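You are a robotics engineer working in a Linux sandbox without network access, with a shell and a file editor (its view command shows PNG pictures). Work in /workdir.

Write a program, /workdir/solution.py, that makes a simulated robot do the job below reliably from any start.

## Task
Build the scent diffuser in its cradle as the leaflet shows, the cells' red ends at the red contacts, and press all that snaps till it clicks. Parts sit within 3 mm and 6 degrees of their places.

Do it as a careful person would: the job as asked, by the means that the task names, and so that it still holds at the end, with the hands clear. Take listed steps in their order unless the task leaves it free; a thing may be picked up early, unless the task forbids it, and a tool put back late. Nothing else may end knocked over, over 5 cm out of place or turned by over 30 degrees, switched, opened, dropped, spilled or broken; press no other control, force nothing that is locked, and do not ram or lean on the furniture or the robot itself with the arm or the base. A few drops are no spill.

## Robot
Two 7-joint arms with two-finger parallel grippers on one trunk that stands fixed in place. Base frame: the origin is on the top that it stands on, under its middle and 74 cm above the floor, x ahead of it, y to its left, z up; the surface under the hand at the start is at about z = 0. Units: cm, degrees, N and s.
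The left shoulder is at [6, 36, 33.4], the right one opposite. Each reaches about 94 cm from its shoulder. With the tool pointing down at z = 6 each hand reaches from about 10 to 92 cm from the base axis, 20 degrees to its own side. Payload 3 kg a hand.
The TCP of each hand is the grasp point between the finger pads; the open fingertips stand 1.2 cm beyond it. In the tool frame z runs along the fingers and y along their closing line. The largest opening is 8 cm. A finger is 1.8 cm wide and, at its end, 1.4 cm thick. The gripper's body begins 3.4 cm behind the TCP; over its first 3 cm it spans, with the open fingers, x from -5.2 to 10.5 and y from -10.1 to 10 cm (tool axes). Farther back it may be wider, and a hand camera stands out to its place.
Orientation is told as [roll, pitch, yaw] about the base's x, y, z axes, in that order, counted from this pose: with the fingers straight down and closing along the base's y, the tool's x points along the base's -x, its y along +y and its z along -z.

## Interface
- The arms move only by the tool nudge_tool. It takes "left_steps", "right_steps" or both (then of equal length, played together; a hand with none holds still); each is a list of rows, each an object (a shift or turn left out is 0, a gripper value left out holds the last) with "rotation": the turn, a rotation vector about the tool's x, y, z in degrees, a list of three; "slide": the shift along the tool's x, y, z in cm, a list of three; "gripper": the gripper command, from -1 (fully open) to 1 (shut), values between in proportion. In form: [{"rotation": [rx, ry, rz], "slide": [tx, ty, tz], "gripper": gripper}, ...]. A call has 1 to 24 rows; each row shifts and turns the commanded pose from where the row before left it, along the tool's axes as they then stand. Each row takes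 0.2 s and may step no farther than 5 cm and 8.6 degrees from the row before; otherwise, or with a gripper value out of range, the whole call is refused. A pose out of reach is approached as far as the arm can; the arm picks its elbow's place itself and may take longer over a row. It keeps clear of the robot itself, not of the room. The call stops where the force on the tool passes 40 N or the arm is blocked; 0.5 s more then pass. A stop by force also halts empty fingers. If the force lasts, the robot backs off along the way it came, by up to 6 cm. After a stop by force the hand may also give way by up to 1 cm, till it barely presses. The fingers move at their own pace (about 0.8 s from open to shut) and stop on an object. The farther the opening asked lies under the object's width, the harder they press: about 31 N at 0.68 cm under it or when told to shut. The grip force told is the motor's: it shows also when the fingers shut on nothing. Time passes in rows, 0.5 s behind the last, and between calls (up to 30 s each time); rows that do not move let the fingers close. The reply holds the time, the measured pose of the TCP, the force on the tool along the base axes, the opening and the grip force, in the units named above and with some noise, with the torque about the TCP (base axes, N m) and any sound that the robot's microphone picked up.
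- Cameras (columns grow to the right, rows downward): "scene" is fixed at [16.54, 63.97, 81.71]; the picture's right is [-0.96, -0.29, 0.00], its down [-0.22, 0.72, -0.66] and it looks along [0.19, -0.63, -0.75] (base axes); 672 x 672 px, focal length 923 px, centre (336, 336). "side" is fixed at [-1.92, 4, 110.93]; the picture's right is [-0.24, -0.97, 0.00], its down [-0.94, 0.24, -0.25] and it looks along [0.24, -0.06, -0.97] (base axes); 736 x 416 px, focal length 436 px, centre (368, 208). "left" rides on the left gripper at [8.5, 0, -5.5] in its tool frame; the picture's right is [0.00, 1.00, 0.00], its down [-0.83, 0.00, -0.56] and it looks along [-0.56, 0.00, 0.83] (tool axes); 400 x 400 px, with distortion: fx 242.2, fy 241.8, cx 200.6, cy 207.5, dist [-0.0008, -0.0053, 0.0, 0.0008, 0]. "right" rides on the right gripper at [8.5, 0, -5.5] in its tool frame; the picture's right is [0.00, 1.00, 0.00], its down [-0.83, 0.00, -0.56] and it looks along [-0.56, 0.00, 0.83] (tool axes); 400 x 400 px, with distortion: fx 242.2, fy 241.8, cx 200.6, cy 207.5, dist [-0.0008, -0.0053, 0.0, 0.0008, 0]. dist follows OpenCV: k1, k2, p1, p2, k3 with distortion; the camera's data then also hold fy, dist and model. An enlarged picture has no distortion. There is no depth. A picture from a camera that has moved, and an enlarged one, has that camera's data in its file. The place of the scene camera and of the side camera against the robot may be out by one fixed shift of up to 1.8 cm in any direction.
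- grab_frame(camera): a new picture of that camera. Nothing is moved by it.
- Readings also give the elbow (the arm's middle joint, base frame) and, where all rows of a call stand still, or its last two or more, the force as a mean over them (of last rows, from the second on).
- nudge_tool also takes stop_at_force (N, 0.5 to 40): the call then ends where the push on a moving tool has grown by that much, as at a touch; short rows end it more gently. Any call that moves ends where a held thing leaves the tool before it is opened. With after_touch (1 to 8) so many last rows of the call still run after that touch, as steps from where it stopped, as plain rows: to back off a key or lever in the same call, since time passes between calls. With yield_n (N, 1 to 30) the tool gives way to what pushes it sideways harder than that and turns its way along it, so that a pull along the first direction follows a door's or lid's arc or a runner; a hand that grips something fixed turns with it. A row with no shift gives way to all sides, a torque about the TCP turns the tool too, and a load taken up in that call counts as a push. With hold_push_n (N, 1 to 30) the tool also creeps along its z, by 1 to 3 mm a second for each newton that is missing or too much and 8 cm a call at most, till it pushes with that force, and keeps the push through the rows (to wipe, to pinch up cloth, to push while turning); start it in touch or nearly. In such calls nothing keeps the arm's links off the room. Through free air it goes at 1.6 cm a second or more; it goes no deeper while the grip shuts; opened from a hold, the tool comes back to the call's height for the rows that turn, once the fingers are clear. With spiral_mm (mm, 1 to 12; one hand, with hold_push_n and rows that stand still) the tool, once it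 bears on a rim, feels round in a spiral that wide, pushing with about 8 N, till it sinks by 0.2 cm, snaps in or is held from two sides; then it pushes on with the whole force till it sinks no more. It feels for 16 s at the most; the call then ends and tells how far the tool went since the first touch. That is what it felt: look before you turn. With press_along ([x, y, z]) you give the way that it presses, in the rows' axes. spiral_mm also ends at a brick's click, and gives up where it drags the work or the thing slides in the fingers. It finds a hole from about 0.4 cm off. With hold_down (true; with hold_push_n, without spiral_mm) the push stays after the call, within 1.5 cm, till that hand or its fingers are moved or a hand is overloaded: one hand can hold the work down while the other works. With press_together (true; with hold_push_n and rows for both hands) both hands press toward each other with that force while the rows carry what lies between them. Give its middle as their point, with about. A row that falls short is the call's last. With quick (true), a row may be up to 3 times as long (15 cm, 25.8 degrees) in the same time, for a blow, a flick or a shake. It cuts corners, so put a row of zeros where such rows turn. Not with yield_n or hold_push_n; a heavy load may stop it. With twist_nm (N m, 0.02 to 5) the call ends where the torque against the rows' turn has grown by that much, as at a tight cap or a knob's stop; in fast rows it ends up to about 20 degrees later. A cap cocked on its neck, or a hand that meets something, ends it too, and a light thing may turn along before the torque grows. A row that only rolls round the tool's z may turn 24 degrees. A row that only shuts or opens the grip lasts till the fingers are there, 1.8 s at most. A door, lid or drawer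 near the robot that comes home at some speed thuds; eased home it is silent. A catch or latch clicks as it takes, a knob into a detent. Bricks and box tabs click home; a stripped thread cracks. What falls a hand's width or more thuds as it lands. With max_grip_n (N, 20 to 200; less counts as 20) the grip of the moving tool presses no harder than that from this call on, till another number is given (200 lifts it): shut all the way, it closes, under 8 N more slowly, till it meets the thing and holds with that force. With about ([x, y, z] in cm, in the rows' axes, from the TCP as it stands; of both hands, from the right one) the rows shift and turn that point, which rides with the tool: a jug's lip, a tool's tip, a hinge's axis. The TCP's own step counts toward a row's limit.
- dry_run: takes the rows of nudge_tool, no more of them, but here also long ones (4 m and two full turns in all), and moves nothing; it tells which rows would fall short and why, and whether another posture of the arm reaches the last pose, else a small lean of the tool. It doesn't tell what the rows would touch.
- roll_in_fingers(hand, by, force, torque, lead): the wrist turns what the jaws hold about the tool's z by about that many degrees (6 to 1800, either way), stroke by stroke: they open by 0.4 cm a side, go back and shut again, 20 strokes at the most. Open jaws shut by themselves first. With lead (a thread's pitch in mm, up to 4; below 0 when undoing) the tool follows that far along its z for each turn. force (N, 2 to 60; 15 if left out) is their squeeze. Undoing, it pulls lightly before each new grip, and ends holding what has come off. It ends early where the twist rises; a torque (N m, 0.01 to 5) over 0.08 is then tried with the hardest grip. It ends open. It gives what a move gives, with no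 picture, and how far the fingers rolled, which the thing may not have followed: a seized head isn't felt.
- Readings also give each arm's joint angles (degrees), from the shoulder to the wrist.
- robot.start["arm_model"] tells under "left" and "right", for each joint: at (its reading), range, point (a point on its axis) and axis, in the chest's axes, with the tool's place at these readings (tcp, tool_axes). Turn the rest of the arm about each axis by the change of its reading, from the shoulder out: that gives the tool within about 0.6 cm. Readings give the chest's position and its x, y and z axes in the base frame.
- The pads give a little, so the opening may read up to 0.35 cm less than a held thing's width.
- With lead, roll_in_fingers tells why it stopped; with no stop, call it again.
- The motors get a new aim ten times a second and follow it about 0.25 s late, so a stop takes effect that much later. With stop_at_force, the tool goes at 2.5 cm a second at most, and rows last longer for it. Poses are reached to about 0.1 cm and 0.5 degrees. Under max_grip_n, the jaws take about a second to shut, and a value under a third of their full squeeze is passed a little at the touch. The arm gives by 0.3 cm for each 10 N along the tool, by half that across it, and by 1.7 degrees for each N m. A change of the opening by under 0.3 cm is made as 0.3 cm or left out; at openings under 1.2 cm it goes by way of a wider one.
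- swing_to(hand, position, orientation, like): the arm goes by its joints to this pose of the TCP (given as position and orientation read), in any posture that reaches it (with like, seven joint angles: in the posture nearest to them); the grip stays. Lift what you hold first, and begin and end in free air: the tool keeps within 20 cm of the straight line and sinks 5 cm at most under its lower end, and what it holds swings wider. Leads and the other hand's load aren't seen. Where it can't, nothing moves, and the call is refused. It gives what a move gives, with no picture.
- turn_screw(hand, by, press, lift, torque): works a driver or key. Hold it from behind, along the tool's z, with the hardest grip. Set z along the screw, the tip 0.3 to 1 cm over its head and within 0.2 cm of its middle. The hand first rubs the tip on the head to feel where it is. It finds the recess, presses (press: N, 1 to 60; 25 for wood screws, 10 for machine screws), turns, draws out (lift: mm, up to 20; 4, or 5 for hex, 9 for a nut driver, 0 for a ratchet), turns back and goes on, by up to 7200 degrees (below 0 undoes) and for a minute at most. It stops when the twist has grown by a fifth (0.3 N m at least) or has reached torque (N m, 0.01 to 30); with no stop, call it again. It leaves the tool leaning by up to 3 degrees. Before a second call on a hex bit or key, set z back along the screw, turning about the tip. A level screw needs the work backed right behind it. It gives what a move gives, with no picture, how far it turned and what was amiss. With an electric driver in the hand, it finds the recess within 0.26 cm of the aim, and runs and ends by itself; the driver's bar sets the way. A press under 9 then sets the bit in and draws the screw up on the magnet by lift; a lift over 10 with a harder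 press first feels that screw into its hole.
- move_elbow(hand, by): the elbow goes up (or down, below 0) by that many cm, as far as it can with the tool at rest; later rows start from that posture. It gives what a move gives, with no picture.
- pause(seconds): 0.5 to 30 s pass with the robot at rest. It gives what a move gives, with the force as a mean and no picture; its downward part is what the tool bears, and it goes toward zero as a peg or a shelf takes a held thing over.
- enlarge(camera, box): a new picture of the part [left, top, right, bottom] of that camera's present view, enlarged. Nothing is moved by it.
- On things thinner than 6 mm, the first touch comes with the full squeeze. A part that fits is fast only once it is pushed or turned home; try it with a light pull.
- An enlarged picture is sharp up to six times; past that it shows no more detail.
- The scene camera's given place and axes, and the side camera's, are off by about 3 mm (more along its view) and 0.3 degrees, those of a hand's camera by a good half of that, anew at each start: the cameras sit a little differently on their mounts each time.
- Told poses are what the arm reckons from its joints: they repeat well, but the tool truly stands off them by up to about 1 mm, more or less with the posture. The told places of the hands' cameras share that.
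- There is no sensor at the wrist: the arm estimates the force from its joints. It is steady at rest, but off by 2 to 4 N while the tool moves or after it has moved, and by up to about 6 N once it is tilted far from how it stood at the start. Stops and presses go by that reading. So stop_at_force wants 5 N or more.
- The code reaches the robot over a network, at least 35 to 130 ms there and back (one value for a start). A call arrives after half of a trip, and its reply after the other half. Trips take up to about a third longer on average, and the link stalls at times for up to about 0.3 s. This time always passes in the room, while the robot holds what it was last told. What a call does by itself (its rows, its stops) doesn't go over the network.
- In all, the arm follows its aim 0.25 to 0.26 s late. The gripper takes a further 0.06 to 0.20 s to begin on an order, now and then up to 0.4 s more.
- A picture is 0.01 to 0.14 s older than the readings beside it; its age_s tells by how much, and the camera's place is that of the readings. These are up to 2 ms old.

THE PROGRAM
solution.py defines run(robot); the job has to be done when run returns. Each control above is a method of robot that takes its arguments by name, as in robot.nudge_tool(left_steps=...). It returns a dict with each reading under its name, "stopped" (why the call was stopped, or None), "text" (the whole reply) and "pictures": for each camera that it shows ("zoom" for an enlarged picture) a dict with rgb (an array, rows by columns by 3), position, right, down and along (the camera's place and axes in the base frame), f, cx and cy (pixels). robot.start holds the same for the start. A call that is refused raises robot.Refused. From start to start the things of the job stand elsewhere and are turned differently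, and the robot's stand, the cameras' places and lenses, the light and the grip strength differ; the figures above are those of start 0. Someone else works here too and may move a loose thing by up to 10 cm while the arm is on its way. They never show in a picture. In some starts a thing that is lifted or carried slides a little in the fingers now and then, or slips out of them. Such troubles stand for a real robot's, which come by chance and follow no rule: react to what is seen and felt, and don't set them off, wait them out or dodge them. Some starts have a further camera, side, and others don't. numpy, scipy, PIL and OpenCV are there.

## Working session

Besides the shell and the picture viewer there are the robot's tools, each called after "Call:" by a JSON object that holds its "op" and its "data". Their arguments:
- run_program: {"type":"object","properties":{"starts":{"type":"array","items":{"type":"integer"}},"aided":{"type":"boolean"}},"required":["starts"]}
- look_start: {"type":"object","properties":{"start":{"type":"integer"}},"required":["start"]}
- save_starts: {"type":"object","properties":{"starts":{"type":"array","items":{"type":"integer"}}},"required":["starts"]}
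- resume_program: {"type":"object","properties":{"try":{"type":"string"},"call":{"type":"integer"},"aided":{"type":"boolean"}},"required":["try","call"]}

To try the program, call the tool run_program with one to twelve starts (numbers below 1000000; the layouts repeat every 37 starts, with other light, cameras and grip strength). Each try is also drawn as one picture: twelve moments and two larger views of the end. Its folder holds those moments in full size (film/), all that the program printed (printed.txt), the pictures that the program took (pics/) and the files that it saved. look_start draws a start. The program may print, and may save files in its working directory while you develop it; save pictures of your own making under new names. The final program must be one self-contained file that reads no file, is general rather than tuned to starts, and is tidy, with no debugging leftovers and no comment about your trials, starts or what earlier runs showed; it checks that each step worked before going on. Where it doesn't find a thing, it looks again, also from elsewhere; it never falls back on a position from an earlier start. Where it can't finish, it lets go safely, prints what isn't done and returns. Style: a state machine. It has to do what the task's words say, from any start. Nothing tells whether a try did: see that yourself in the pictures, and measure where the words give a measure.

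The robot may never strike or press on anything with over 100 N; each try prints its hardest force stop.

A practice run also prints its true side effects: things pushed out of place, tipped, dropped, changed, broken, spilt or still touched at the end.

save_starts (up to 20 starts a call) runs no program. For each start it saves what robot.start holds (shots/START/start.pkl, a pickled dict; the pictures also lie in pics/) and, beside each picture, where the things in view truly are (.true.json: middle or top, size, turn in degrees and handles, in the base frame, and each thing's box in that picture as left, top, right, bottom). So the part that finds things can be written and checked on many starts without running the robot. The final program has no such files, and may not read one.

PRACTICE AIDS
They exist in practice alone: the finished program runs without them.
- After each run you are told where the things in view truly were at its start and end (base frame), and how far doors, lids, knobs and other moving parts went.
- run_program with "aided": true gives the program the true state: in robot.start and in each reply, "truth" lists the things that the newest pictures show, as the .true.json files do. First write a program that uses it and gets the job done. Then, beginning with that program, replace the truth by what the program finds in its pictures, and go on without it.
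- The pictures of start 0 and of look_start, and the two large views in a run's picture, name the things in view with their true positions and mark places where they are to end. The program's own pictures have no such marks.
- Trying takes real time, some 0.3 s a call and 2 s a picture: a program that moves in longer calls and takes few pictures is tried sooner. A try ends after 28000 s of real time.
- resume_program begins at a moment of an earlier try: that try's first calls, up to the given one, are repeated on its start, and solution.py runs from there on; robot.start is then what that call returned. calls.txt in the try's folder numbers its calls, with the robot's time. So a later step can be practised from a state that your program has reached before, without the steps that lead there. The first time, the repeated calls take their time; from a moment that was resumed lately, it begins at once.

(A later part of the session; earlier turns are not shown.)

```bash
cd /workdir && wc -l src/*.py && cat src/d_hand.py
```

```text
  242 src/a_geometry.py
  150 src/b_shapes.py
  167 src/c_fitting.py
  223 src/d_hand.py
  136 src/e_kit.py
  191 src/f_finding.py
  145 src/g_bench.py
  244 src/h_planning.py
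  472 src/i_machine.py
 1970 total

# ----------------------------------------------------------------------------
# One arm with its gripper and camera
# ----------------------------------------------------------------------------

CAMERA_MOUNT = frame((8.5, 0, -5.5), turn((0, -34.216, 0)) @ turn((0, 0, 90)))
FINGERTIP, FINGER_WIDTH, WIDE_OPEN = 1.2, 1.8, 8.0
FINGER_EDGES = [((0.872, 0.913, -0.499), (0.826, 0.924, 0.999)), ((0.85, 0.785, -0.501), (-0.85, 0.786, -0.492)),
                ((0.738, 0.101, 1.107), (0.748, 0.8, 1.122)), ((-0.858, 0.05, -0.481), (-0.865, 0.699, -0.495))]
CAMERA_BOX = np.array([(3.0, -2.2, -9.5), (10.6, 2.2, -4.5)])
FINGERS, PALM = slice(0, 6), slice(6, 11)  # among the hand's boxes
WRIST_LENGTH, WRIST_OFFSET = 20.7, 8.8
EASY_POSTURE = (-32, 0, 135, 0, 77, 0)      # the joints after the first, with the tool pointing down


def finger_edges(opening):
    shape = Shape(0.05)
    for side, ends in itertools.product(SIDES, FINGER_EDGES):
        shape.line(*[(x, side * (opening / 2 + y), z) for x, y, z in ends], margin=0.08)
    return shape


def hand_shape(opening):
    """The gripper as boxes in the tool frame."""
    shape, gap = Shape(), opening / 2
    for side in SIDES:
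        shape.block(both(FINGER_WIDTH / 2), (side * gap, side * (gap + 1.45)), (-0.6, FINGERTIP))
        shape.block(both(1.0), (side * (gap + 0.8), side * (gap + 2.1)), (-1.8, -0.6))
        shape.block(both(1.1), (side * (gap + 1.2), side * (gap + 2.65)), (-3.4, -1.8))
    shape.block(both(2.2), both(10.3), (-4.2, -3.4)).block(both(3.2), both(10.3), (-10.5, -4.2))
    shape.block((-5.2, -3.0), both(2.2), (-9.6, -5.4)).block(both(6.0), both(6.0), (-28.0, -10.5))
    return shape


@cache
def hand_boxes(opening):
    return np.array(hand_shape(opening).boxes + [CAMERA_BOX])


def tool_axes(yaw, lean=0.0):
    """Fingers down, then leaned about their closing line; a lean above 0 lifts the camera."""
    return turn((0, 0, yaw)) @ turn((0, lean, 0)) @ POINTING_DOWN


def tool_yaw(pose):
    return heading(pose[:3, 1]) - 90


def rows_along(start, poses, pace, twist=8.0):
    rows = []
    for end in poses:
        step = step_between(start, end)
        count = int(np.ceil(max(np.linalg.norm(step[:3]) / pace, np.linalg.norm(step[3:]) / twist, 1e-3)))
        for k in range(count):
            axes = shifted(start, step * k / count)[:3, :3]
            rows.append({"slide": (step[:3] @ axes / count).tolist(), "rotation": (step[3:] @ axes / count).tolist()})
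        start = end
    return rows


def apart(a, b):
    """Distance and angle between two poses."""
    return np.linalg.norm(step_between(a, b).reshape(2, 3), axis=1)


class Hand:
    def __init__(self, robot, side):
        self.robot, self.side, self.mount = robot, side, CAMERA_MOUNT
        self.shoulder = np.array(robot.start["chest position"]) + robot.start["arm_model"][side]["point"][0]
        self.outward = np.sign(self.shoulder[1])
        self.roll_middle = -45.0 * self.outward
        self.clicked, self.dropped, self.shunned = False, False, []
        self.read(robot.start)
        self.lens = robot.start["pictures"][side]
        self.camera_shift = self.lens["position"] - (self.pose @ CAMERA_MOUNT)[:3, 3]

    def read(self, reply):
        axes = Rotation.from_euler("xyz", reply[f"{self.side}_orientation"], degrees=True).as_matrix()
        self.pose = frame(reply[f"{self.side}_position"], axes @ POINTING_DOWN)
        self.opening = reply[f"{self.side}_gripper_width"]
        self.clicked |= any(word in str(reply.get("heard")) for word in ("snap", "click"))
        self.dropped |= "left the tool" in str(reply.get("stopped"))
        self.reply = reply
        return reply

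    # Moving

    def send(self, rows, **options):
        """Plays the rows; tells whether they all ran."""
        for first in range(0, len(rows), 24):
            if self.read(self.robot.nudge_tool(**{f"{self.side}_steps": rows[first:first + 24]}, **options))["stopped"]:
                return False
        return True

    def follow(self, poses, pace=4.0, **options):
        return self.send(rows_along(self.pose, poses, pace), **options)

    def reach(self, pose, pace=2.0, within=0.025):
        """Goes to the pose and takes out what the joints' friction leaves."""
        for _ in range(4):
            if not self.follow([pose], pace) or (apart(self.pose, pose) < (within, 10 * within)).all():
                break
        return (apart(self.pose, pose) < (0.3, 2.0)).all()

    def rise(self, by, pace=1.5):
        return self.follow([raised(self.pose, by)], pace)

    def swing_high(self, pose):
        """A move well above everything on the table."""
        return self.follow(self.arc(self.round_shoulder(self.pose), self.round_shoulder(pose)), 4.8)

    def push(self, force, rows=6, **options):
        """Pushes straight down, however the tool leans."""
        return self.send([{}] * rows, hold_push_n=force, press_along=(-self.pose[2, :3]).tolist(), **options)

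    def open_to(self, opening, **options):
        return self.send([{"gripper": float(np.clip(1 - 2 * opening / WIDE_OPEN, -1, 1))}], **options)

    def rest(self, seconds=0.5):
        self.read(self.robot.pause(seconds=seconds))

    def lift_elbow(self):
        self.read(self.robot.move_elbow(hand=self.side, by=30))

    def unwind(self, pose):
        """Brings the arm back to its easy posture, at a pose high in free air."""
        easy = np.array([heading(pose[:2, 3] - self.shoulder[:2]), *EASY_POSTURE])
        if np.abs(self.reply[f"{self.side}_joint angles"] - easy).max() > 35:
            orientation = Rotation.from_matrix(pose[:3, :3] @ POINTING_DOWN).as_euler("xyz", degrees=True)
            self.read(self.robot.swing_to(hand=self.side, position=pose[:3, 3].tolist(),
                                          orientation=orientation.tolist(), like=easy.tolist()))

    # Reach

    def can_follow(self, poses):
        rows = rows_along(self.pose, poses, 400, 170)
        return f"{self.side} hand would fall short" not in self.robot.dry_run(**{f"{self.side}_steps": rows})

    def strain(self, poses):
        """How near these tool poses are to the limits, at 1, that the reach, the wrist's roll and the other arm set."""
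        x, y, z, place = np.moveaxis(poses[..., :3, :], -1, 0)
        away = place - WRIST_LENGTH * z - self.shoulder
        ahead, aside, axial = ((away * axis).sum(-1) for axis in (x, y, z))
        distance = np.hypot(axial, np.hypot(ahead, aside) - WRIST_OFFSET)
        roll = wrapped(np.degrees(np.arctan2(-aside, -ahead)) - self.roll_middle)
        bearing = np.arctan2(*(place - self.shoulder).T[1::-1]).T
        twist = wrapped(np.degrees(np.arctan2(-y[..., 0], y[..., 1]) - bearing) - self.roll_middle)
        other_arm = np.hypot(away[..., 0], away[..., 1] + 2 * self.shoulder[1])
        strain = np.max([(46 - distance) / 27.5, (distance - 46) / 25, np.abs(roll) / 150, np.abs(twist) / 157,
                         (46 - other_arm) / 24], axis=0)
        for pose in self.shunned:
            near = np.linalg.norm(place - pose[:3, 3], axis=-1) < 2.5
            strain = strain + near * ((poses[..., :3, :3] * pose[:3, :3]).sum((-1, -2)) > 2.975)
        return strain

    def wrist_height(self, pose):
        """How high the forearm would end at this tool pose, with the wrist rolled as it is now."""
        roll = self.reply[f"{self.side}_joint angles"][6]
        return carry(pose, (*polar(WRIST_OFFSET, roll), -WRIST_LENGTH))[2]

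    def round_shoulder(self, pose):
        """Distance and bearing from the shoulder, height, the wrist's roll and the tool's lean."""
        away = pose[:2, 3] - self.shoulder[:2]
        roll = self.roll_middle + wrapped(tool_yaw(pose) - heading(away) - self.roll_middle)
        lean = turn_of(turn((0, 0, -tool_yaw(pose))) @ pose[:3, :3] @ POINTING_DOWN)
        return np.r_[np.linalg.norm(away), heading(away), pose[2, 3], roll, lean]

    def pose_at(self, distance, bearing, z, roll=0.0, *lean):
        axes = turn((0, 0, bearing + roll)) @ turn(lean or (0, 0, 0)) @ POINTING_DOWN
        return frame((*(self.shoulder[:2] + polar(distance, bearing)), z), axes)

    def arc(self, a, b):
        """Poses that swing round the shoulder between two places told as by round_shoulder."""
        count = int(np.ceil(max(abs(b[1] - a[1]) / 15, abs(b[3] - a[3]) / 30, 1)))
        return [self.pose_at(*(a + (b - a) * share)) for share in np.linspace(0, 1, count + 1)[1:]]

    # Seeing

    def body(self):
        return hand_shape(self.opening), self.pose

    def enlarge(self, corner, side):
        box = [int(pixel) for pixel in (*corner, *np.add(corner, side))]
        data = self.robot.enlarge(camera=self.side, box=box)["pictures"]["zoom"]
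        axes = Rotation.from_matrix(np.c_[data["right"], data["down"], data["along"]]).as_matrix()
        pose = frame(data["position"] - self.camera_shift, axes) @ inverse(CAMERA_MOUNT) @ self.mount
        return Picture(data, pose, self.body())

    def quarters(self):
        half = len(self.lens["rgb"]) // 2
        return [self.enlarge(corner, half) for corner in itertools.product((0, half), repeat=2)]

    def photograph(self, points, margin=0.3, tiles=2):
        """Enlarged pictures, at most tiles by tiles, of as many of the points as the camera sees."""
        view = Picture(self.lens, self.pose @ self.mount, self.body())
        pixels, depth = view.project(points)
        seen = view.shows(pixels) & (depth > 2)
        if not seen.any():
            return []
        pixels, border = pixels[seen], margin * view.f / np.median(depth[seen])
        low, high = np.maximum(pixels.min(0) - border, 0), np.minimum(pixels.max(0) + border, view.size)
        side = int(np.ceil(max((high - low).max() / tiles, view.size[0] / 6)))
        if (high - low).max() < view.size[0] / 3.5:
            side = max(side, int(np.ceil((high - low).max())))
        counts = np.ceil((high - low) / side - 1e-6).astype(int)
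        pictures = []
        for cell in itertools.product(*map(range, counts)):
            corner = np.clip(np.round((low + high) / 2 + (cell - counts / 2) * side), 0, view.size - side)
            if (np.abs(pixels - corner - side / 2) < side / 2 + border / 2).all(1).any():
                pictures.append(self.enlarge(corner, side))
        return pictures

    def calibrate(self):
        """Finds how the camera sits on its mount from where it sees the fingers."""
        edges, along = finger_edges(self.opening), self.pose[:3, :3] @ self.mount[:3, 2]
        points = carry(self.pose, edges.points)
        pictures = [picture for side in SIDES for picture in self.photograph(points[side * edges.points[:, 1] > 0], 0.5, 1)]
        cov = spread([0.1] * 3, [0.12] * 3)
        cov[:3, :3] += np.outer(along, along) * 0.04
        fit = fit_shape(edges, self.pose, cov, pictures)
        if fit.support > 0.45:
            self.mount = inverse(fit.pose) @ self.pose @ self.mount
        return fit.support > 0.45
```

```bash
cd /workdir && cat src/i_machine.py
```

```text
# ----------------------------------------------------------------------------
# The job as a state machine
# ----------------------------------------------------------------------------

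PARKING = (38, 65, 44)   # distance and outward bearing from the shoulder, height
SURVEYS = [              # rounds of views: distance from the shoulder, height, lean and outward bearings
    (38, 48, 16, (-50, -15, 20, 55)),
    (46, 38, 4, (-65, -35, -5, 25, 55)),
]
PATIENCE = 60            # for one step; a plan uses up 1 of it and a mishap 4
GOOD_FIT = 0.33          # the share of a shape's edges that has to show
SURE_RATING = 0.12       # of a thing in a survey
LOWEST_WRIST = 14.0      # below this the forearm comes near the table
LONG_PARTS = (CHASSIS, COVER)


class Mishap(Exception):
    """Something did not go as expected."""


class NoWay(Mishap):
    """The arm can't get to this tool pose; nothing has changed on the table."""

    def __init__(self, pose):
        super().__init__("no way to the place")
        self.pose = pose


def expect(fact, otherwise):
    if not fact:
        raise Mishap(otherwise)


class Builder:
    """Each state is a method that does its part, checks it and returns the next state."""

    def __init__(self, robot):
        self.hands = [Hand(robot, side) for side in ("left", "right")]
        self.failures = (Mishap, robot.Refused)
        self.hand = None          # the hand at work
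        self.bench = Bench()
        self.todo = list(LEAFLET)
        self.silent = []          # parts that sit in their seats, but were not heard to click
        self.step = LEAFLET[0]    # the next of the leaflet, or the trial of the sleeve
        self.patience = PATIENCE
        self.presses = 0
        self.pickup = None
        self.held = None          # the pose of the part in the tool frame
        self.destination = None
        self.seat = None          # where the last look showed the seat
        self.may_be_seated = False

    def planner(self):
        return Planner(self.bench, self.hands, self.step)

    def forget_shunned(self):
        for hand in self.hands:
            hand.shunned.clear()

    # Moving about

    @staticmethod
    def parking(hand):
        distance, bearing, height = PARKING
        return hand.pose_at(distance, bearing * hand.outward, height)

    def put_to_work(self, hand):
        if self.hand not in (None, hand):
            self.park()
        self.hand = hand

    def park(self):
        """Takes the hand at work out of the way, with its arm in an easy posture."""
        hand, place = self.hand, self.parking(self.hand)
        try:
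            self.travel([place])
        except NoWay:
            hand.rise(place[2, 3] - 10 - hand.pose[2, 3], 3.0)
            hand.swing_high(place)
        hand.unwind(place)

    def boxes(self):
        boxes = hand_boxes(self.hand.opening)
        if self.held is None:
            return boxes
        load = carry(self.held, self.step.kind.shape.skin)
        return np.array([*boxes, (load.min(0), load.max(0))])

    def clear_above(self, pose, margin):
        """The lowest pose, from this one up, that has the margin round the hand; else the one with most room."""
        near, poses = self.bench.surroundings([pose[:3, 3]]), [raised(pose, height) for height in range(12)]
        return max(poses, key=lambda pose: min(near.gap(self.boxes(), pose), margin))

    def travel(self, goals, then=()):
        """Goes to the first of the goals that has a clear way, and from which the arm could go on through then."""
        hand, floor = self.hand, 8.5 if self.held is None else CARRYING_HEIGHT
        hand.lift_elbow()
        for goal in goals:
            for legs in itertools.islice(ways(self.bench, hand, goal, self.boxes(), floor), 0, 30, 5):
                if hand.can_follow([hand.pose, *sum(legs, []), *then]):
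                    for leg in legs:
                        expect(hand.follow(leg, 4.0 if self.held is None else 3.0), "the hand was stopped on its way")
                    if (apart(hand.pose, goal) < (1.0, 4.0)).all():
                        return
                    break
        raise NoWay([*goals, *then][-1])

    def travel_empty(self, goal, then=()):
        """Where the way is barred from here, it may be open from the parking place."""
        try:
            self.travel([goal], then)
        except NoWay:
            if apart(self.hand.pose, self.parking(self.hand))[0] < 3:
                raise
            self.park()
            self.travel([goal], then)

    def let_go(self, opening):
        self.hand.open_to(opening)
        self.held = None
        self.hand.rise(4.0)
        self.hand.open_to(WIDE_OPEN)

    def tool_over_seat(self, height):
        return raised(self.seat @ inverse(self.held), height)

    def above_seat(self):
        """How far the held part still has to go."""
        return (self.hand.pose @ self.held)[2, 3] - self.seat[2, 3]

    # Looking

    def held_shape(self):
        return filter_shape(self.hand.opening) if self.step.kind is FILTER else self.step.kind.shape

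    def blockers(self, tool):
        """What hides things from the camera of the hand at work, at this tool pose."""
        return [(hand_shape(self.hand.opening), tool)] + ([] if self.held is None else [(self.held_shape(), tool @ self.held)])

    def holding(self):
        if self.held is None or self.hand.dropped:
            return False
        return self.hand.opening > (self.step.kind.squeeze or self.pickup.grip.width) - 0.6

    def look_at_held(self):
        """Finds the part in the fingers, also where it has slid; tells whether it shows."""
        expect(self.holding(), "the part is gone from the fingers")
        hand, shape, pose = self.hand, self.held_shape(), self.hand.pose @ self.held
        pictures = hand.photograph(carry(pose, shape.skin), 1.0)
        spin = 1.5 if self.step.kind.period else 0.01
        firm = spread((0.1, 0.06, 0.04), (0.5, 0.7, spin), hand.pose[:3, :3])
        loose = spread((0.4, 0.06, 0.4), (0.7, 8, spin), hand.pose[:3, :3])
        fit = best_fit((fit_shape(shape, raised(pose, -sag), cov, pictures, [hand.body()])
                        for sag, cov in [(0, firm), (0, loose), (0.8, loose), (1.6, loose)]), lead=0.05)
        if fit.support > GOOD_FIT:
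            self.held = inverse(hand.pose) @ fit.pose
        return fit.support > GOOD_FIT

    def holds_well(self):
        return self.look_at_held() and (apart(self.held @ self.pickup.grip.pose, np.eye(4)) < (0.6, 10)).all()

    def look_at(self, thing):
        """Finds a loose thing exactly."""
        hand, blockers = self.hand, self.blockers(self.hand.pose)
        props = props_under(thing, self.bench.fixtures)
        pictures = hand.photograph(np.vstack([other.points() for other in [thing, *props]]), 1.2)
        fitter = fit_propped if props else fit_resting
        fit = best_fit((fitter(thing.kind, thing.pose, doubt, pictures, blockers) for doubt in (0.25, 0.7)), lead=0.05)
        for prop in props:
            prop.pose = fit_resting(prop.kind, prop.pose, 0.2, pictures, [*blockers, (thing.kind.shape, fit.pose)]).pose
        if fit.support < GOOD_FIT:
            self.bench.missed.append(Thing(thing.kind, thing.pose))
            raise Mishap(f"the {thing.kind.name} is not where it was")
        thing.pose = min(fit.pose @ thing.kind.twins, key=lambda pose: apart(pose, thing.pose)[1])

    def look_at_work(self, doubt):
        """Finds the work round the seat, and from it the seat."""
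        hand, bench, assembly = self.hand, self.bench, self.bench.assembly()
        size = np.abs(self.step.kind.shape.skin).max() + 3.5
        points = assembly.skin[np.linalg.norm(assembly.skin - self.step.seat, axis=1) < size]
        pictures = hand.photograph(carry(bench.work, points), 0.2 + 2 * doubt, 3 if size > 10 else 2)
        cov = spread((doubt, doubt, 0.06), (0.12, 0.12, 3 * doubt))
        fit = fit_shape(assembly, bench.work, cov, pictures, self.blockers(hand.pose))
        expect(fit.support > GOOD_FIT, "the work doesn't show")
        bench.work = flat(*fit.pose[:2, 3], CRADLE_FLOOR, heading(fit.pose[:3, 0]))
        self.seat = frame(carry(fit.pose, self.step.seat), bench.work[:3, :3]) @ self.destination.pose

    def looks_beside(self, over):
        """A long part hides its seat: poses to the side of it, those first that show the work well and lie near."""
        def cost(tool):
            view = Picture(self.hand.lens, tool @ self.hand.mount, None)
            points = visible_edges(self.bench.assembly(), self.bench.work, view.eye, self.blockers(tool))[0]
            shown = view.shows(view.project(points)[0], 10).sum()
            return 100 / (1 + shown) + apart(tool, over)[0] / 15 + self.hand.strain(tool)

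        return sorted((self.clear_above(over @ flat(0, side * by, -1), 1.0) for side in SIDES for by in (7.5, 10, 13)), key=cost)

    # The states: finding and fetching a part

    def prepare(self):
        for hand in self.hands:
            calibrated = hand.calibrate()
            hand.rise(38 - hand.pose[2, 3], 4.0)
            place = hand.round_shoulder(hand.pose)
            place[[0, 2]] = PARKING[0], PARKING[2]
            hand.follow([hand.pose_at(*place)])
            if not calibrated:
                hand.calibrate()
        self.hands[1].swing_high(self.parking(self.hands[1]))
        return self.survey

    def survey(self):
        """Looks over the whole table, again from elsewhere where a part doesn't show."""
        bench, pictures = self.bench, []
        if self.hand:
            self.park()
        self.hand = None
        kinds = [step.kind for step in self.todo] + ([CRADLE, RACK] if bench.work is None else [])
        known = [] if bench.work is None else bench.placed() + bench.fixtures
        for distance, height, lean, bearings in SURVEYS:
            for hand in self.hands:
                for bearing in bearings:
                    hand.swing_high(hand.pose_at(distance, bearing * hand.outward, height, 0, 0, lean, 0))
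                    pictures += hand.quarters()
                hand.swing_high(self.parking(hand))
            finder = Finder(pictures, Grid(flat(-10, -105), (95, 195), 0.25))
            found = finder.find(kinds, known, bench.loose, bench.missed)
            if sum(thing.rating > SURE_RATING for thing in found) == len(kinds):
                break
        bench.note(found, Room(finder, known + found, self.hands))
        expect(bench.work is not None, "the cradle doesn't show")
        return self.plan

    def plan(self):
        if not self.todo:
            return self.finish
        bench, kind = self.bench, self.todo[0].kind
        self.patience -= 1
        expect(self.patience >= 0, "this step has taken too many tries")
        self.step = TRIAL if kind is SLEEVE and bench.sleeve_needs_trial() else self.todo[0]
        on_table = sum(thing.rating > SURE_RATING for thing in bench.all_of(kind))
        if self.may_be_seated and on_table < sum(step.kind is kind for step in self.todo):
            return self.look_for
        expect(bench.all_of(self.step.kind), f"the {self.step.kind.name} doesn't show")
        pickup = self.planner().best_pickup(self.hand)
        if pickup is None:
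            self.forget_shunned()
            raise Mishap("no way to take the part")
        self.pickup, self.may_be_seated = pickup, False
        return self.approach

    def approach(self):
        """Hovers over the part and finds it exactly."""
        self.put_to_work(self.pickup.hand)
        thing, planned = self.pickup.thing, self.pickup.tool()
        hover = raised(planned, thing.points()[:, 2].max() + FINGERTIP + 3 - planned[2, 3])
        self.travel_empty(self.clear_above(hover, 0.8), [planned])
        if self.hand.wrist_height(planned) < LOWEST_WRIST:
            self.park()
            raise NoWay(planned)
        self.look_at(thing)
        return self.grasp if (apart(planned, self.pickup.tool()) < (0.7, 8.0)).all() else self.plan

    def grasp(self):
        hand, pickup, kind = self.hand, self.pickup, self.step.kind
        thing, tool = pickup.thing, pickup.tool()
        above = raised(tool, thing.points()[:, 2].max() + 2.0 - lowest_corners(hand_boxes(0), tool).min())
        hand.open_to(pickup.opening())
        there = hand.reach(above, within=0.05)
        if there:
            hand.follow([tool], 0.4, stop_at_force=8)
            there = apart(hand.pose, tool)[0] < 0.3 and hand.reach(tool, 1.0)
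        if not there:
            hand.shunned.append(tool)
            raise Mishap("the fingers didn't get round the part")
        hand.clicked = hand.dropped = False
        hand.open_to(kind.squeeze, max_grip_n=kind.grip_force)
        hand.rest()
        self.held = inverse(hand.pose) @ raised(tool, -pickup.nudge.lift) @ inverse(pickup.grip.pose)
        self.bench.loose.remove(thing)
        if not (self.holding() and hand.opening < pickup.grip.width + 0.4):
            self.let_go(max(hand.opening, pickup.grip.width) + FINGER_PLAY)
            raise Mishap("the fingers didn't get the part")
        hand.rise(2.0, 1.0)
        return self.carry

    def spare_place(self):
        staging = self.planner().staging(self.hand, self.pickup.grip, self.hand.pose[:3, 3])
        return cheapest([staging], Destination(0, self.pickup.origin()))

    def carry(self):
        """Takes the part over its seat; where this grip won't do for that, to a place on the table."""
        hand, step = self.hand, self.step
        self.destination = Destination()
        if self.holds_well():
            self.destination = self.planner().destination(hand, self.pickup.grip, hand.pose[:3, 3])
        if not np.isfinite(self.destination.cost):
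            self.destination = self.spare_place()
        if not self.destination.seat:
            return self.set_down
        self.seat, self.may_be_seated = self.bench.seat(step) @ self.destination.pose, step is not TRIAL
        over = self.tool_over_seat(step.depth + 2.0)
        self.travel(self.looks_beside(over) if step.kind in LONG_PARTS else [over], [over, self.tool_over_seat(step.let_go)])
        return self.try_on if step is TRIAL else self.align

    def set_down(self):
        """Stands the part on the table, to take it anew."""
        hand, place, self.may_be_seated = self.hand, self.destination.pose, False
        self.travel([raised(place @ inverse(self.held), 2.5)], [place @ inverse(self.held)])
        seen = self.look_at_held()
        if seen:
            expect(hand.reach(raised(place @ inverse(self.held), 0.5), within=0.05), "the hand didn't get to the place")
        hand.follow([raised(place @ inverse(self.held), -0.15)], 0.15, stop_at_force=6)
        self.bench.loose.append(Thing(self.step.kind, place))
        self.let_go(self.pickup.grip.width + 2)
        return self.plan if seen else self.survey

    # The states: putting it in

    def resting_height(self, aside):
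        """How high over its seat the held cap stays under a light push, this far to the side of it."""
        hand = self.hand
        over, down = (self.tool_over_seat(height) @ flat(y=aside) for height in (self.step.depth + 0.3, -0.3))
        expect(hand.reach(over), "the hand didn't get over the sleeve")
        hand.follow([down], 0.05, stop_at_force=5)
        hand.push(4)
        height = self.above_seat()
        hand.rise(self.step.depth + 0.3 - height, 0.5)
        return height

    def try_on(self):
        """Feels whether the cap meets a catch in the sleeve's upper end; the rim serves as the gauge."""
        bench, sleeve = self.bench, self.bench.all_of(SLEEVE)[0]
        expect(self.holds_well(), "the part has slid in the fingers")
        self.look_at(sleeve)
        self.seat = frame(carry(sleeve.pose, TRIAL.seat), self.seat[:3, :3])
        rim = max(self.resting_height(side * 0.6) for side in SIDES)
        height = min(self.resting_height(0) for _ in range(2)) - rim + PLUG_LENGTH
        expect(abs(height) < 0.3, "the cap doesn't go into the sleeve")
        bench.note_trial(height)
        self.hand.rise(2.0)
        self.destination = Destination(0, self.pickup.origin())
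        return self.set_down

    def align(self):
        hand, step = self.hand, self.step
        expect(self.holds_well(), "the part has slid in the fingers")
        self.look_at_work(0.25 if step.kind is CHASSIS else 0.12)
        if step.kind in LONG_PARTS:
            expect(hand.follow([self.tool_over_seat(self.above_seat())], 2.0), "the hand was stopped over the work")
        expect(hand.reach(self.tool_over_seat(step.depth + 0.4)), "the hand didn't get over the seat")
        expect(self.holds_well(), "the part has slid in the fingers")
        if step.kind not in LONG_PARTS:
            self.look_at_work(0.05)
        expect(hand.reach(self.tool_over_seat(step.depth + 0.25)), "the hand didn't get over the seat")
        return self.insert

    def insert(self):
        """Lowers the part into its seat, feels for the way where it catches, and pushes it home."""
        hand, step = self.hand, self.step
        if step.kind is FILTER or step.let_go:
            hand.follow([self.tool_over_seat(step.let_go)], 0.15, stop_at_force=8)
        else:
            hand.follow([self.tool_over_seat(-0.15)], 0.15, stop_at_force=8)
            expect(hand.clicked or self.holding(), "the part is gone from the fingers")
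            if not hand.clicked and self.above_seat() > 0.3:
                hand.push(8)
            if not hand.clicked and self.above_seat() > 0.3:
                hand.push(12, spiral_mm=2)
            expect(hand.clicked or self.above_seat() < 0.3, "the part doesn't go in")
            for force in (8, 15, 21) if step.snaps else (10,):
                if not hand.clicked:
                    hand.push(force)
        self.let_go(self.pickup.grip.width + FINGER_PLAY)
        return self.press if step.snaps and not hand.clicked else self.check

    def press(self):
        """Presses the part with the fingertips, harder and harder, till it clicks."""
        hand, step = self.hand, self.step
        top = step.kind.height if step.kind is not COVER else COVER_TOP
        tip = np.array([0.78 * np.clip(-10 * hand.pose[2, 0], -1, 1), 0, FINGERTIP])
        touch = frame(self.seat[:3, 3] + (top + step.let_go / 2) * UP, hand.pose[:3, :3]) @ frame(-tip)
        self.presses += 1
        hand.open_to(step.straddle)
        expect(hand.reach(raised(touch, 2.0)), "the hand didn't get over the part")
        hand.follow([touch], 0.3, stop_at_force=8)
        for force in (10, 18, 24, 30) if step.snaps else (10,):
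            if not hand.clicked:
                hand.push(force)
        self.let_go(step.straddle)
        return self.check

    def look_for(self):
        """A part that was lost over the work and is nowhere on the table may have fallen into its seat."""
        self.may_be_seated = False
        self.put_to_work(self.pickup.hand)
        self.travel_empty(raised(self.seat @ self.pickup.grip.pose, self.step.depth + 4))
        return self.check

    def check(self):
        """Looks whether the part sits in its seat, and has it pressed again where it isn't home."""
        hand, step, bench = self.hand, self.step, self.bench
        pictures = hand.photograph(carry(self.seat, step.kind.shape.skin), 0.6)
        spin = 1.5 if step.kind.period else 0.01
        fit = best_fit((fit_shape(step.kind.shape, raised(self.seat, proud), spread((0.08, 0.08, 0.2), (tilt, tilt, spin)),
                                  pictures, [hand.body(), (bench.assembly(), bench.work)])
                        for proud, tilt in [(0, 1.5), (0.5, 5)]), lead=0.08)
        expect(hand.clicked or fit.support > GOOD_FIT, "the part is not on its seat")
        seated = fit.pose[2, 3] - self.seat[2, 3] < 0.35 and angle_between(fit.pose[:3, 2], UP) < 6
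        if not hand.clicked and (step.snaps or not seated) and self.presses < 2:
            return self.press
        expect(hand.clicked or seated, "the part doesn't sit right")
        if step.snaps and not hand.clicked:
            self.silent.append(step.kind.name)
        bench.built.append(Thing(step.kind, flat(*step.seat) @ self.destination.pose))
        self.todo.pop(0)
        self.patience, self.presses, self.may_be_seated = PATIENCE, 0, False
        self.forget_shunned()
        return self.plan

    # The states: mishaps and the end

    def after(self, mishap):
        """The state that deals with the mishap."""
        self.patience -= 1 if isinstance(mishap, NoWay) else 4
        if self.patience < 0:
            return self.give_up
        if isinstance(mishap, NoWay):
            self.hand.shunned.append(mishap.pose)
            return self.plan if self.held is None else self.carry
        return self.survey if self.hand is None else self.recover

    def recover(self):
        hand = self.hand
        hand.rest()
        if self.holding():
            hand.follow([self.clear_above(hand.pose, 1.5)], 1.0)
            return self.carry
        self.let_go(hand.opening if self.held is None else max(hand.opening, self.pickup.grip.width) + FINGER_PLAY)
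        return self.survey

    def give_up(self):
        """Puts down what the hand holds: on a free place, else straight below."""
        with suppress(*self.failures):
            if self.holding():
                self.destination = self.spare_place()
                self.set_down()
        with suppress(*self.failures):
            if self.held is not None:
                self.hand.follow([raised(self.hand.pose, -(self.hand.pose @ self.held)[2, 3])], 0.3, stop_at_force=6)
                self.let_go(self.pickup.grip.width + FINGER_PLAY)
        return self.finish

    def finish(self):
        with suppress(*self.failures):
            if self.hand:
                self.park()
        if self.silent:
            print("Pressed hard, but not heard to click: " + ", ".join(self.silent))
        print("Not done: " + ", ".join(step.kind.name for step in self.todo) if self.todo else "The diffuser is built.")


def run(robot):
    builder = Builder(robot)
    state = builder.prepare
    while state:
        try:
            state = state()
        except builder.failures as mishap:
            print(f"{builder.step.kind.name}, {state.__name__}: {mishap}")
            state = builder.after(mishap)
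```

```bash
cd /workdir && cat src/h_planning.py
```

```text
# ----------------------------------------------------------------------------
# Choosing grips, places and ways
# ----------------------------------------------------------------------------

FINGER_PLAY = 0.7       # how much wider than a part the fingers open round it
STAGING_COST = 5.0      # of putting a part down on the way and taking it anew
LEANING_COST = 1.5      # of seating a part with the tool not upright
AWKWARD = 4.0           # the cost from which a pickup counts as hard
CARRYING_HEIGHT = 4.2   # of whatever is lowest on the hand
WAISTS = [(0, 99), (38, 99), (38, 62), (38, 54), (38, 46), (36, 38)]   # distances from the shoulder on a way
FRONTS = (-99, 26, 34)                                                 # and how far ahead of the trunk it keeps


@dataclass
class Nudge:
    """How far the tool may stand off a grip, since the closing fingers draw the part into it."""
    aside: float = 0
    skew: float = 0
    play: float = FINGER_PLAY
    lift: float = 0

    def cost(self):
        return abs(self.aside) / 2 + abs(self.skew) / 15 + 3 * (FINGER_PLAY - self.play) + 10 * self.lift

    def opening(self, width):
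        cosine, sine = polar(1.0, abs(self.skew))
        return (width + 1.5 * FINGER_WIDTH * sine) / cosine + 2 * abs(self.aside) + self.play

    def applied(self, tools):
        turned = flat(yaw=self.skew) @ tools
        turned[..., 3] = tools[..., 3]
        return raised(turned @ flat(y=self.aside), self.lift)


PLAIN = [Nudge()]
NARROW = PLAIN + [Nudge(play=0.4)]
NUDGES = NARROW + [Nudge(aside, skew) for aside in range(-3, 4) for skew in range(-24, 25, 8) if aside or skew]
SHALLOW = [Nudge(nudge.aside, nudge.skew, nudge.play, 0.3) for nudge in NUDGES]


@dataclass
class Pickup:
    cost: float
    hand: Hand
    thing: Thing
    twin: np.ndarray
    grip: Grip
    nudge: Nudge

    def origin(self):
        return self.thing.pose @ self.twin

    def tool(self):
        return self.nudge.applied(self.origin() @ self.grip.pose)

    def opening(self):
        return self.nudge.opening(self.grip.width)


@dataclass
class Destination:
    cost: float = np.inf
    pose: np.ndarray = None   # on the table, or for a seat the twin of it
    seat: bool = False


def effort(hand, tools, lift=5.0):
    """The cost of working at these tool poses and above them."""
    strain = np.maximum(hand.strain(tools), hand.strain(raised(tools, lift)))
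    level, down = np.abs(tools[..., 2, 1]) < 0.3, -tools[..., 2, 2]
    return np.where((strain < 1) & level & (down > 0.55), strain ** 2 / 2 + 4 * strain ** 16 + 4 * (1 - down), np.inf)


def tightness(near, tool, opening, least=0.1):
    """The cost of having little room at this tool pose."""
    boxes = hand_boxes(min(opening, WIDE_OPEN))
    corners = lowest_corners(boxes, tool)
    if corners[FINGERS].min() < -0.05 or corners[PALM].min() < 0.7:
        return np.inf
    gap = near.gap(boxes, tool) - least
    return np.inf if gap < 0 else 0.1 * max(0, 2 - gap) ** 2 + 5 * max(0, 1 - gap / 0.4) ** 2


def cheapest(options, default=None):
    return min((option for option in options if option and np.isfinite(option.cost)), key=lambda option: option.cost, default=default)


class Planner:
    """Plans one step of the leaflet for the bench as it is now."""

    def __init__(self, bench, hands, step):
        self.bench, self.hands, self.step, self.kind = bench, hands, step, step.kind
        self.twins = self.kind.twins
        if self.kind is SLEEVE and not bench.sleeve_trials:
            self.twins = np.vstack([self.twins, END_OVER_END @ self.twins])
        self.seatings = {}

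    def pickups(self, thing, usable, nudges=PLAIN, doubt=ROOM_DOUBT):
        """For each of the usable hands and grips the best way to take the thing."""
        near, own = self.bench.surroundings([thing.pose[:3, 3]], thing, doubt), thing.points()
        nudges = nudges[:len(NARROW)] if props_under(thing, self.bench.fixtures) else nudges
        for hand, grip in usable:
            fitting = [nudge for nudge in nudges if nudge.opening(grip.width) < WIDE_OPEN]
            tools = np.array([nudge.applied(thing.pose @ self.twins @ grip.pose) for nudge in fitting])
            costs, best = effort(hand, tools) + [[nudge.cost()] for nudge in fitting], None
            for n, k in zip(*np.unravel_index(np.argsort(costs, axis=None), costs.shape)):
                if costs[n, k] >= (best.cost if best else np.inf):
                    break
                cost = costs[n, k] + tightness(near, tools[n, k], fitting[n].opening(grip.width))
                if np.isfinite(cost) and fitting[n].aside:
                    cost += tightness(near, tools[n, k], grip.width) / 2
                if np.isfinite(cost) and gap_between(hand_boxes(grip.width)[PALM], tools[n, k], own) > 0.3:
                    best = cheapest([best, Pickup(cost, hand, thing, self.twins[k], grip, fitting[n])])
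            if best:
                yield best

    def seating(self, hand, grip):
        """The best twin of the seat for a part that is held so."""
        if (hand, grip) not in self.seatings:
            seat = raised(self.bench.seat(self.step), self.step.let_go)
            tools, near = seat @ self.kind.twins @ grip.pose, self.bench.surroundings([seat[:3, 3]])
            costs, best = effort(hand, tools, self.step.depth + 4) + (0 if grip.final else np.inf), np.inf
            costs += (angle_between(grip.pose[:3, 2], -UP) > 1) * LEANING_COST
            for k in np.argsort(costs):
                costs[k] += tightness(near, tools[k], grip.width + FINGER_PLAY, -0.25) / 2 if costs[k] < best else np.inf
                best = min(best, costs[k])
            self.seatings[hand, grip] = Destination(best, self.kind.twins[costs.argmin()], True)
        return self.seatings[hand, grip]

    def onward(self, pose):
        """The hands and grips that get a part on from lying like this, each with what it costs after the pickup."""
        everything = list(itertools.product(self.hands, self.kind.grips))
        if pose[2, 2] > 0.9:
            costs = {(hand, grip): self.seating(hand, grip).cost for hand, grip in everything}
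            return {way: cost for way, cost in costs.items() if cost < min(costs.values()) + 3}
        return {(hand, grip): STAGING_COST + 2 for hand, grip in everything if -0.9 < grip.pose[2, 2] < -0.55 and not grip.final}

    def free_poses(self, rest):
        """Poses on the table with room round the part, and that room."""
        room = self.bench.room
        free = np.pad(room.bare[1:-1, 1:-1], 1)
        for thing in self.bench.placed() + self.bench.fixtures + self.bench.loose:
            column, row, _ = np.round(carry(inverse(room.grid.pose), thing.points()) / room.grid.cell).astype(int).T
            free[row.clip(0, free.shape[0] - 1), column.clip(0, free.shape[1] - 1)] = False
        space = ndimage.distance_transform_edt(free) * room.grid.cell
        rows, columns = np.nonzero(space[::7, ::7] > 3)
        places = np.array([flat(*place) for place in room.grid.places(7 * rows, 7 * columns)])
        poses = (places[:, None] @ np.array([flat(yaw=yaw) @ rest for yaw in range(0, 360, 20)])).reshape(-1, 4, 4)
        foot = self.kind.shape.skin[::len(self.kind.shape.skin) // 40 + 1]
        under = (inverse(room.grid.pose) @ poses @ np.c_[foot, np.ones(len(foot))].T)[:, 1::-1] / room.grid.cell
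        margin = ndimage.map_coordinates(space, under.transpose(1, 0, 2), order=1).min(1)
        return poses[margin > 2], margin[margin > 2]

    @cached_property
    def spots(self):
        """Free poses on the table, with a first guess of the cost of going on from each."""
        found = []
        for rest in self.kind.rests:
            poses, margin = self.free_poses(rest)
            guess = np.full(len(poses), np.inf)
            twins = self.kind.twins[::1 if self.kind.period else 3] if rest[2, 2] > 0.9 else [np.eye(4)]
            for ((hand, grip), cost), twin in itertools.product(self.onward(rest).items(), twins):
                guess = np.minimum(guess, effort(hand, poses @ (twin @ grip.pose)) + cost)
            found.append((poses, guess + 3 / margin))
        return [np.concatenate(column) for column in zip(*found)]

    def staging(self, hand, grip, origin):
        """The best place to put the part down so that it can be taken anew."""
        poses, guess = self.spots
        costs = guess + effort(hand, poses @ grip.pose) + 0.015 * np.linalg.norm(poses[:, :3, 3] - origin, axis=1)
        best = Destination()
        for _ in range(200):
            k = costs.argmin()
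            if STAGING_COST + costs[k] >= best.cost:
                break
            near = self.bench.surroundings([poses[k, :3, 3]])
            cost = STAGING_COST + costs[k] + tightness(near, poses[k] @ grip.pose, grip.width + 2, least=0.4)
            if cost < best.cost:
                onward = self.onward(poses[k])
                again = [pickup.cost + onward[pickup.hand, pickup.grip] for pickup in self.pickups(Thing(self.kind, poses[k]), onward)]
                cost += max(0, min(again, default=np.inf) - guess[k])
                best = cheapest([best, Destination(cost, poses[k])], best)
            costs[np.abs(poses - poses[k]).max((1, 2)) < 0.7] = np.inf
        return best

    def destination(self, hand, grip, origin, ceiling=np.inf):
        seating = self.seating(hand, grip)
        if min(seating.cost, ceiling) < STAGING_COST + 1:
            return seating
        return cheapest([seating, self.staging(hand, grip, origin)], seating)

    def best_of(self, options, at_work):
        """The pickup that costs least with all that has to follow it."""
        best, least = None, np.inf
        for pickup in sorted(options, key=lambda pickup: pickup.cost + min(self.seating(pickup.hand, pickup.grip).cost, 6)):
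            cost = pickup.cost + 0.3 * (pickup.hand is not at_work)
            if cost < least:
                cost += self.destination(pickup.hand, pickup.grip, pickup.thing.pose[:3, 3], least - cost).cost
            if cost < least:
                best, least = pickup, cost
        return best

    def best_pickup(self, at_work):
        """Nudges are tried where no plain grip is easy; the last resort is a way that may brush the room."""
        things, everything = self.bench.all_of(self.kind), list(itertools.product(self.hands, self.kind.grips))
        for nudges, doubt in [(PLAIN, ROOM_DOUBT), (NUDGES, ROOM_DOUBT), (SHALLOW, ROOM_DOUBT), (NUDGES, -0.9)]:
            best = self.best_of([pickup for thing in things for pickup in self.pickups(thing, everything, nudges, doubt)], at_work)
            if best and (best.cost < AWKWARD or nudges is not PLAIN):
                return best
        return None


def ways(bench, hand, goal, boxes, floor):
    """Clear ways to the goal, the lowest first. Each is a list of legs: up, in, round the shoulder, out and down."""
    a, b = hand.round_shoulder(hand.pose), hand.round_shoulder(goal)
    near = bench.surroundings([(max(FRONTS), goal[1, 3], 0)] + [pose[:3, 3] for pose in [hand.pose, *hand.arc(a, b)]])
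    short = apart(hand.pose, goal)[0] < 3
    floor = min(a[2], b[2]) if short else floor - min(lowest_corners(boxes, pose).min() - pose[2, 3] for pose in (hand.pose, goal))
    options = {}
    for front, waist in itertools.product(FRONTS, WAISTS):
        hubs = [hand.round_shoulder(flat(x=max(0, front - pose[0, 3])) @ pose) for pose in (hand.pose, goal)]
        detour = 0
        for hub, pose in zip(hubs, (hand.pose, goal)):
            hub[0] = np.clip(hub[0], *waist)
            detour += apart(hand.pose_at(*hub), pose)[0]
        for height in max(floor, min(a[2], b[2])) + np.arange(0, 40, 2.5):
            tops = np.array([a, *hubs, b])
            tops[:, 2] = np.maximum(tops[:, 2], height)
            options[round(height + 0.15 * detour, 3)] = [a, *tops, b]
    margin = min(1.5, *(near.gap(boxes, pose) for pose in (hand.pose, goal))) - 0.1
    for cost in sorted(options):
        legs = [hand.arc(start, end) for start, end in itertools.pairwise(options[cost]) if np.abs(end - start).max() > 0.01]
        poses = [hand.pose] + sum(legs, [])
        if hand.strain(np.array(poses[1:] or poses)).max() > max(1.02, hand.strain(hand.pose)):
            continue
        if all(near.gap(boxes, pose) > margin for pose in poses_between(poses)):
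            yield legs


def poses_between(corners):
    for start, end in itertools.pairwise(corners):
        count = int(np.ceil((apart(start, end) / (2.0, 10.0)).max()))
        yield from (shifted(start, step_between(start, end) * (k + 1) / count) for k in range(count))
```

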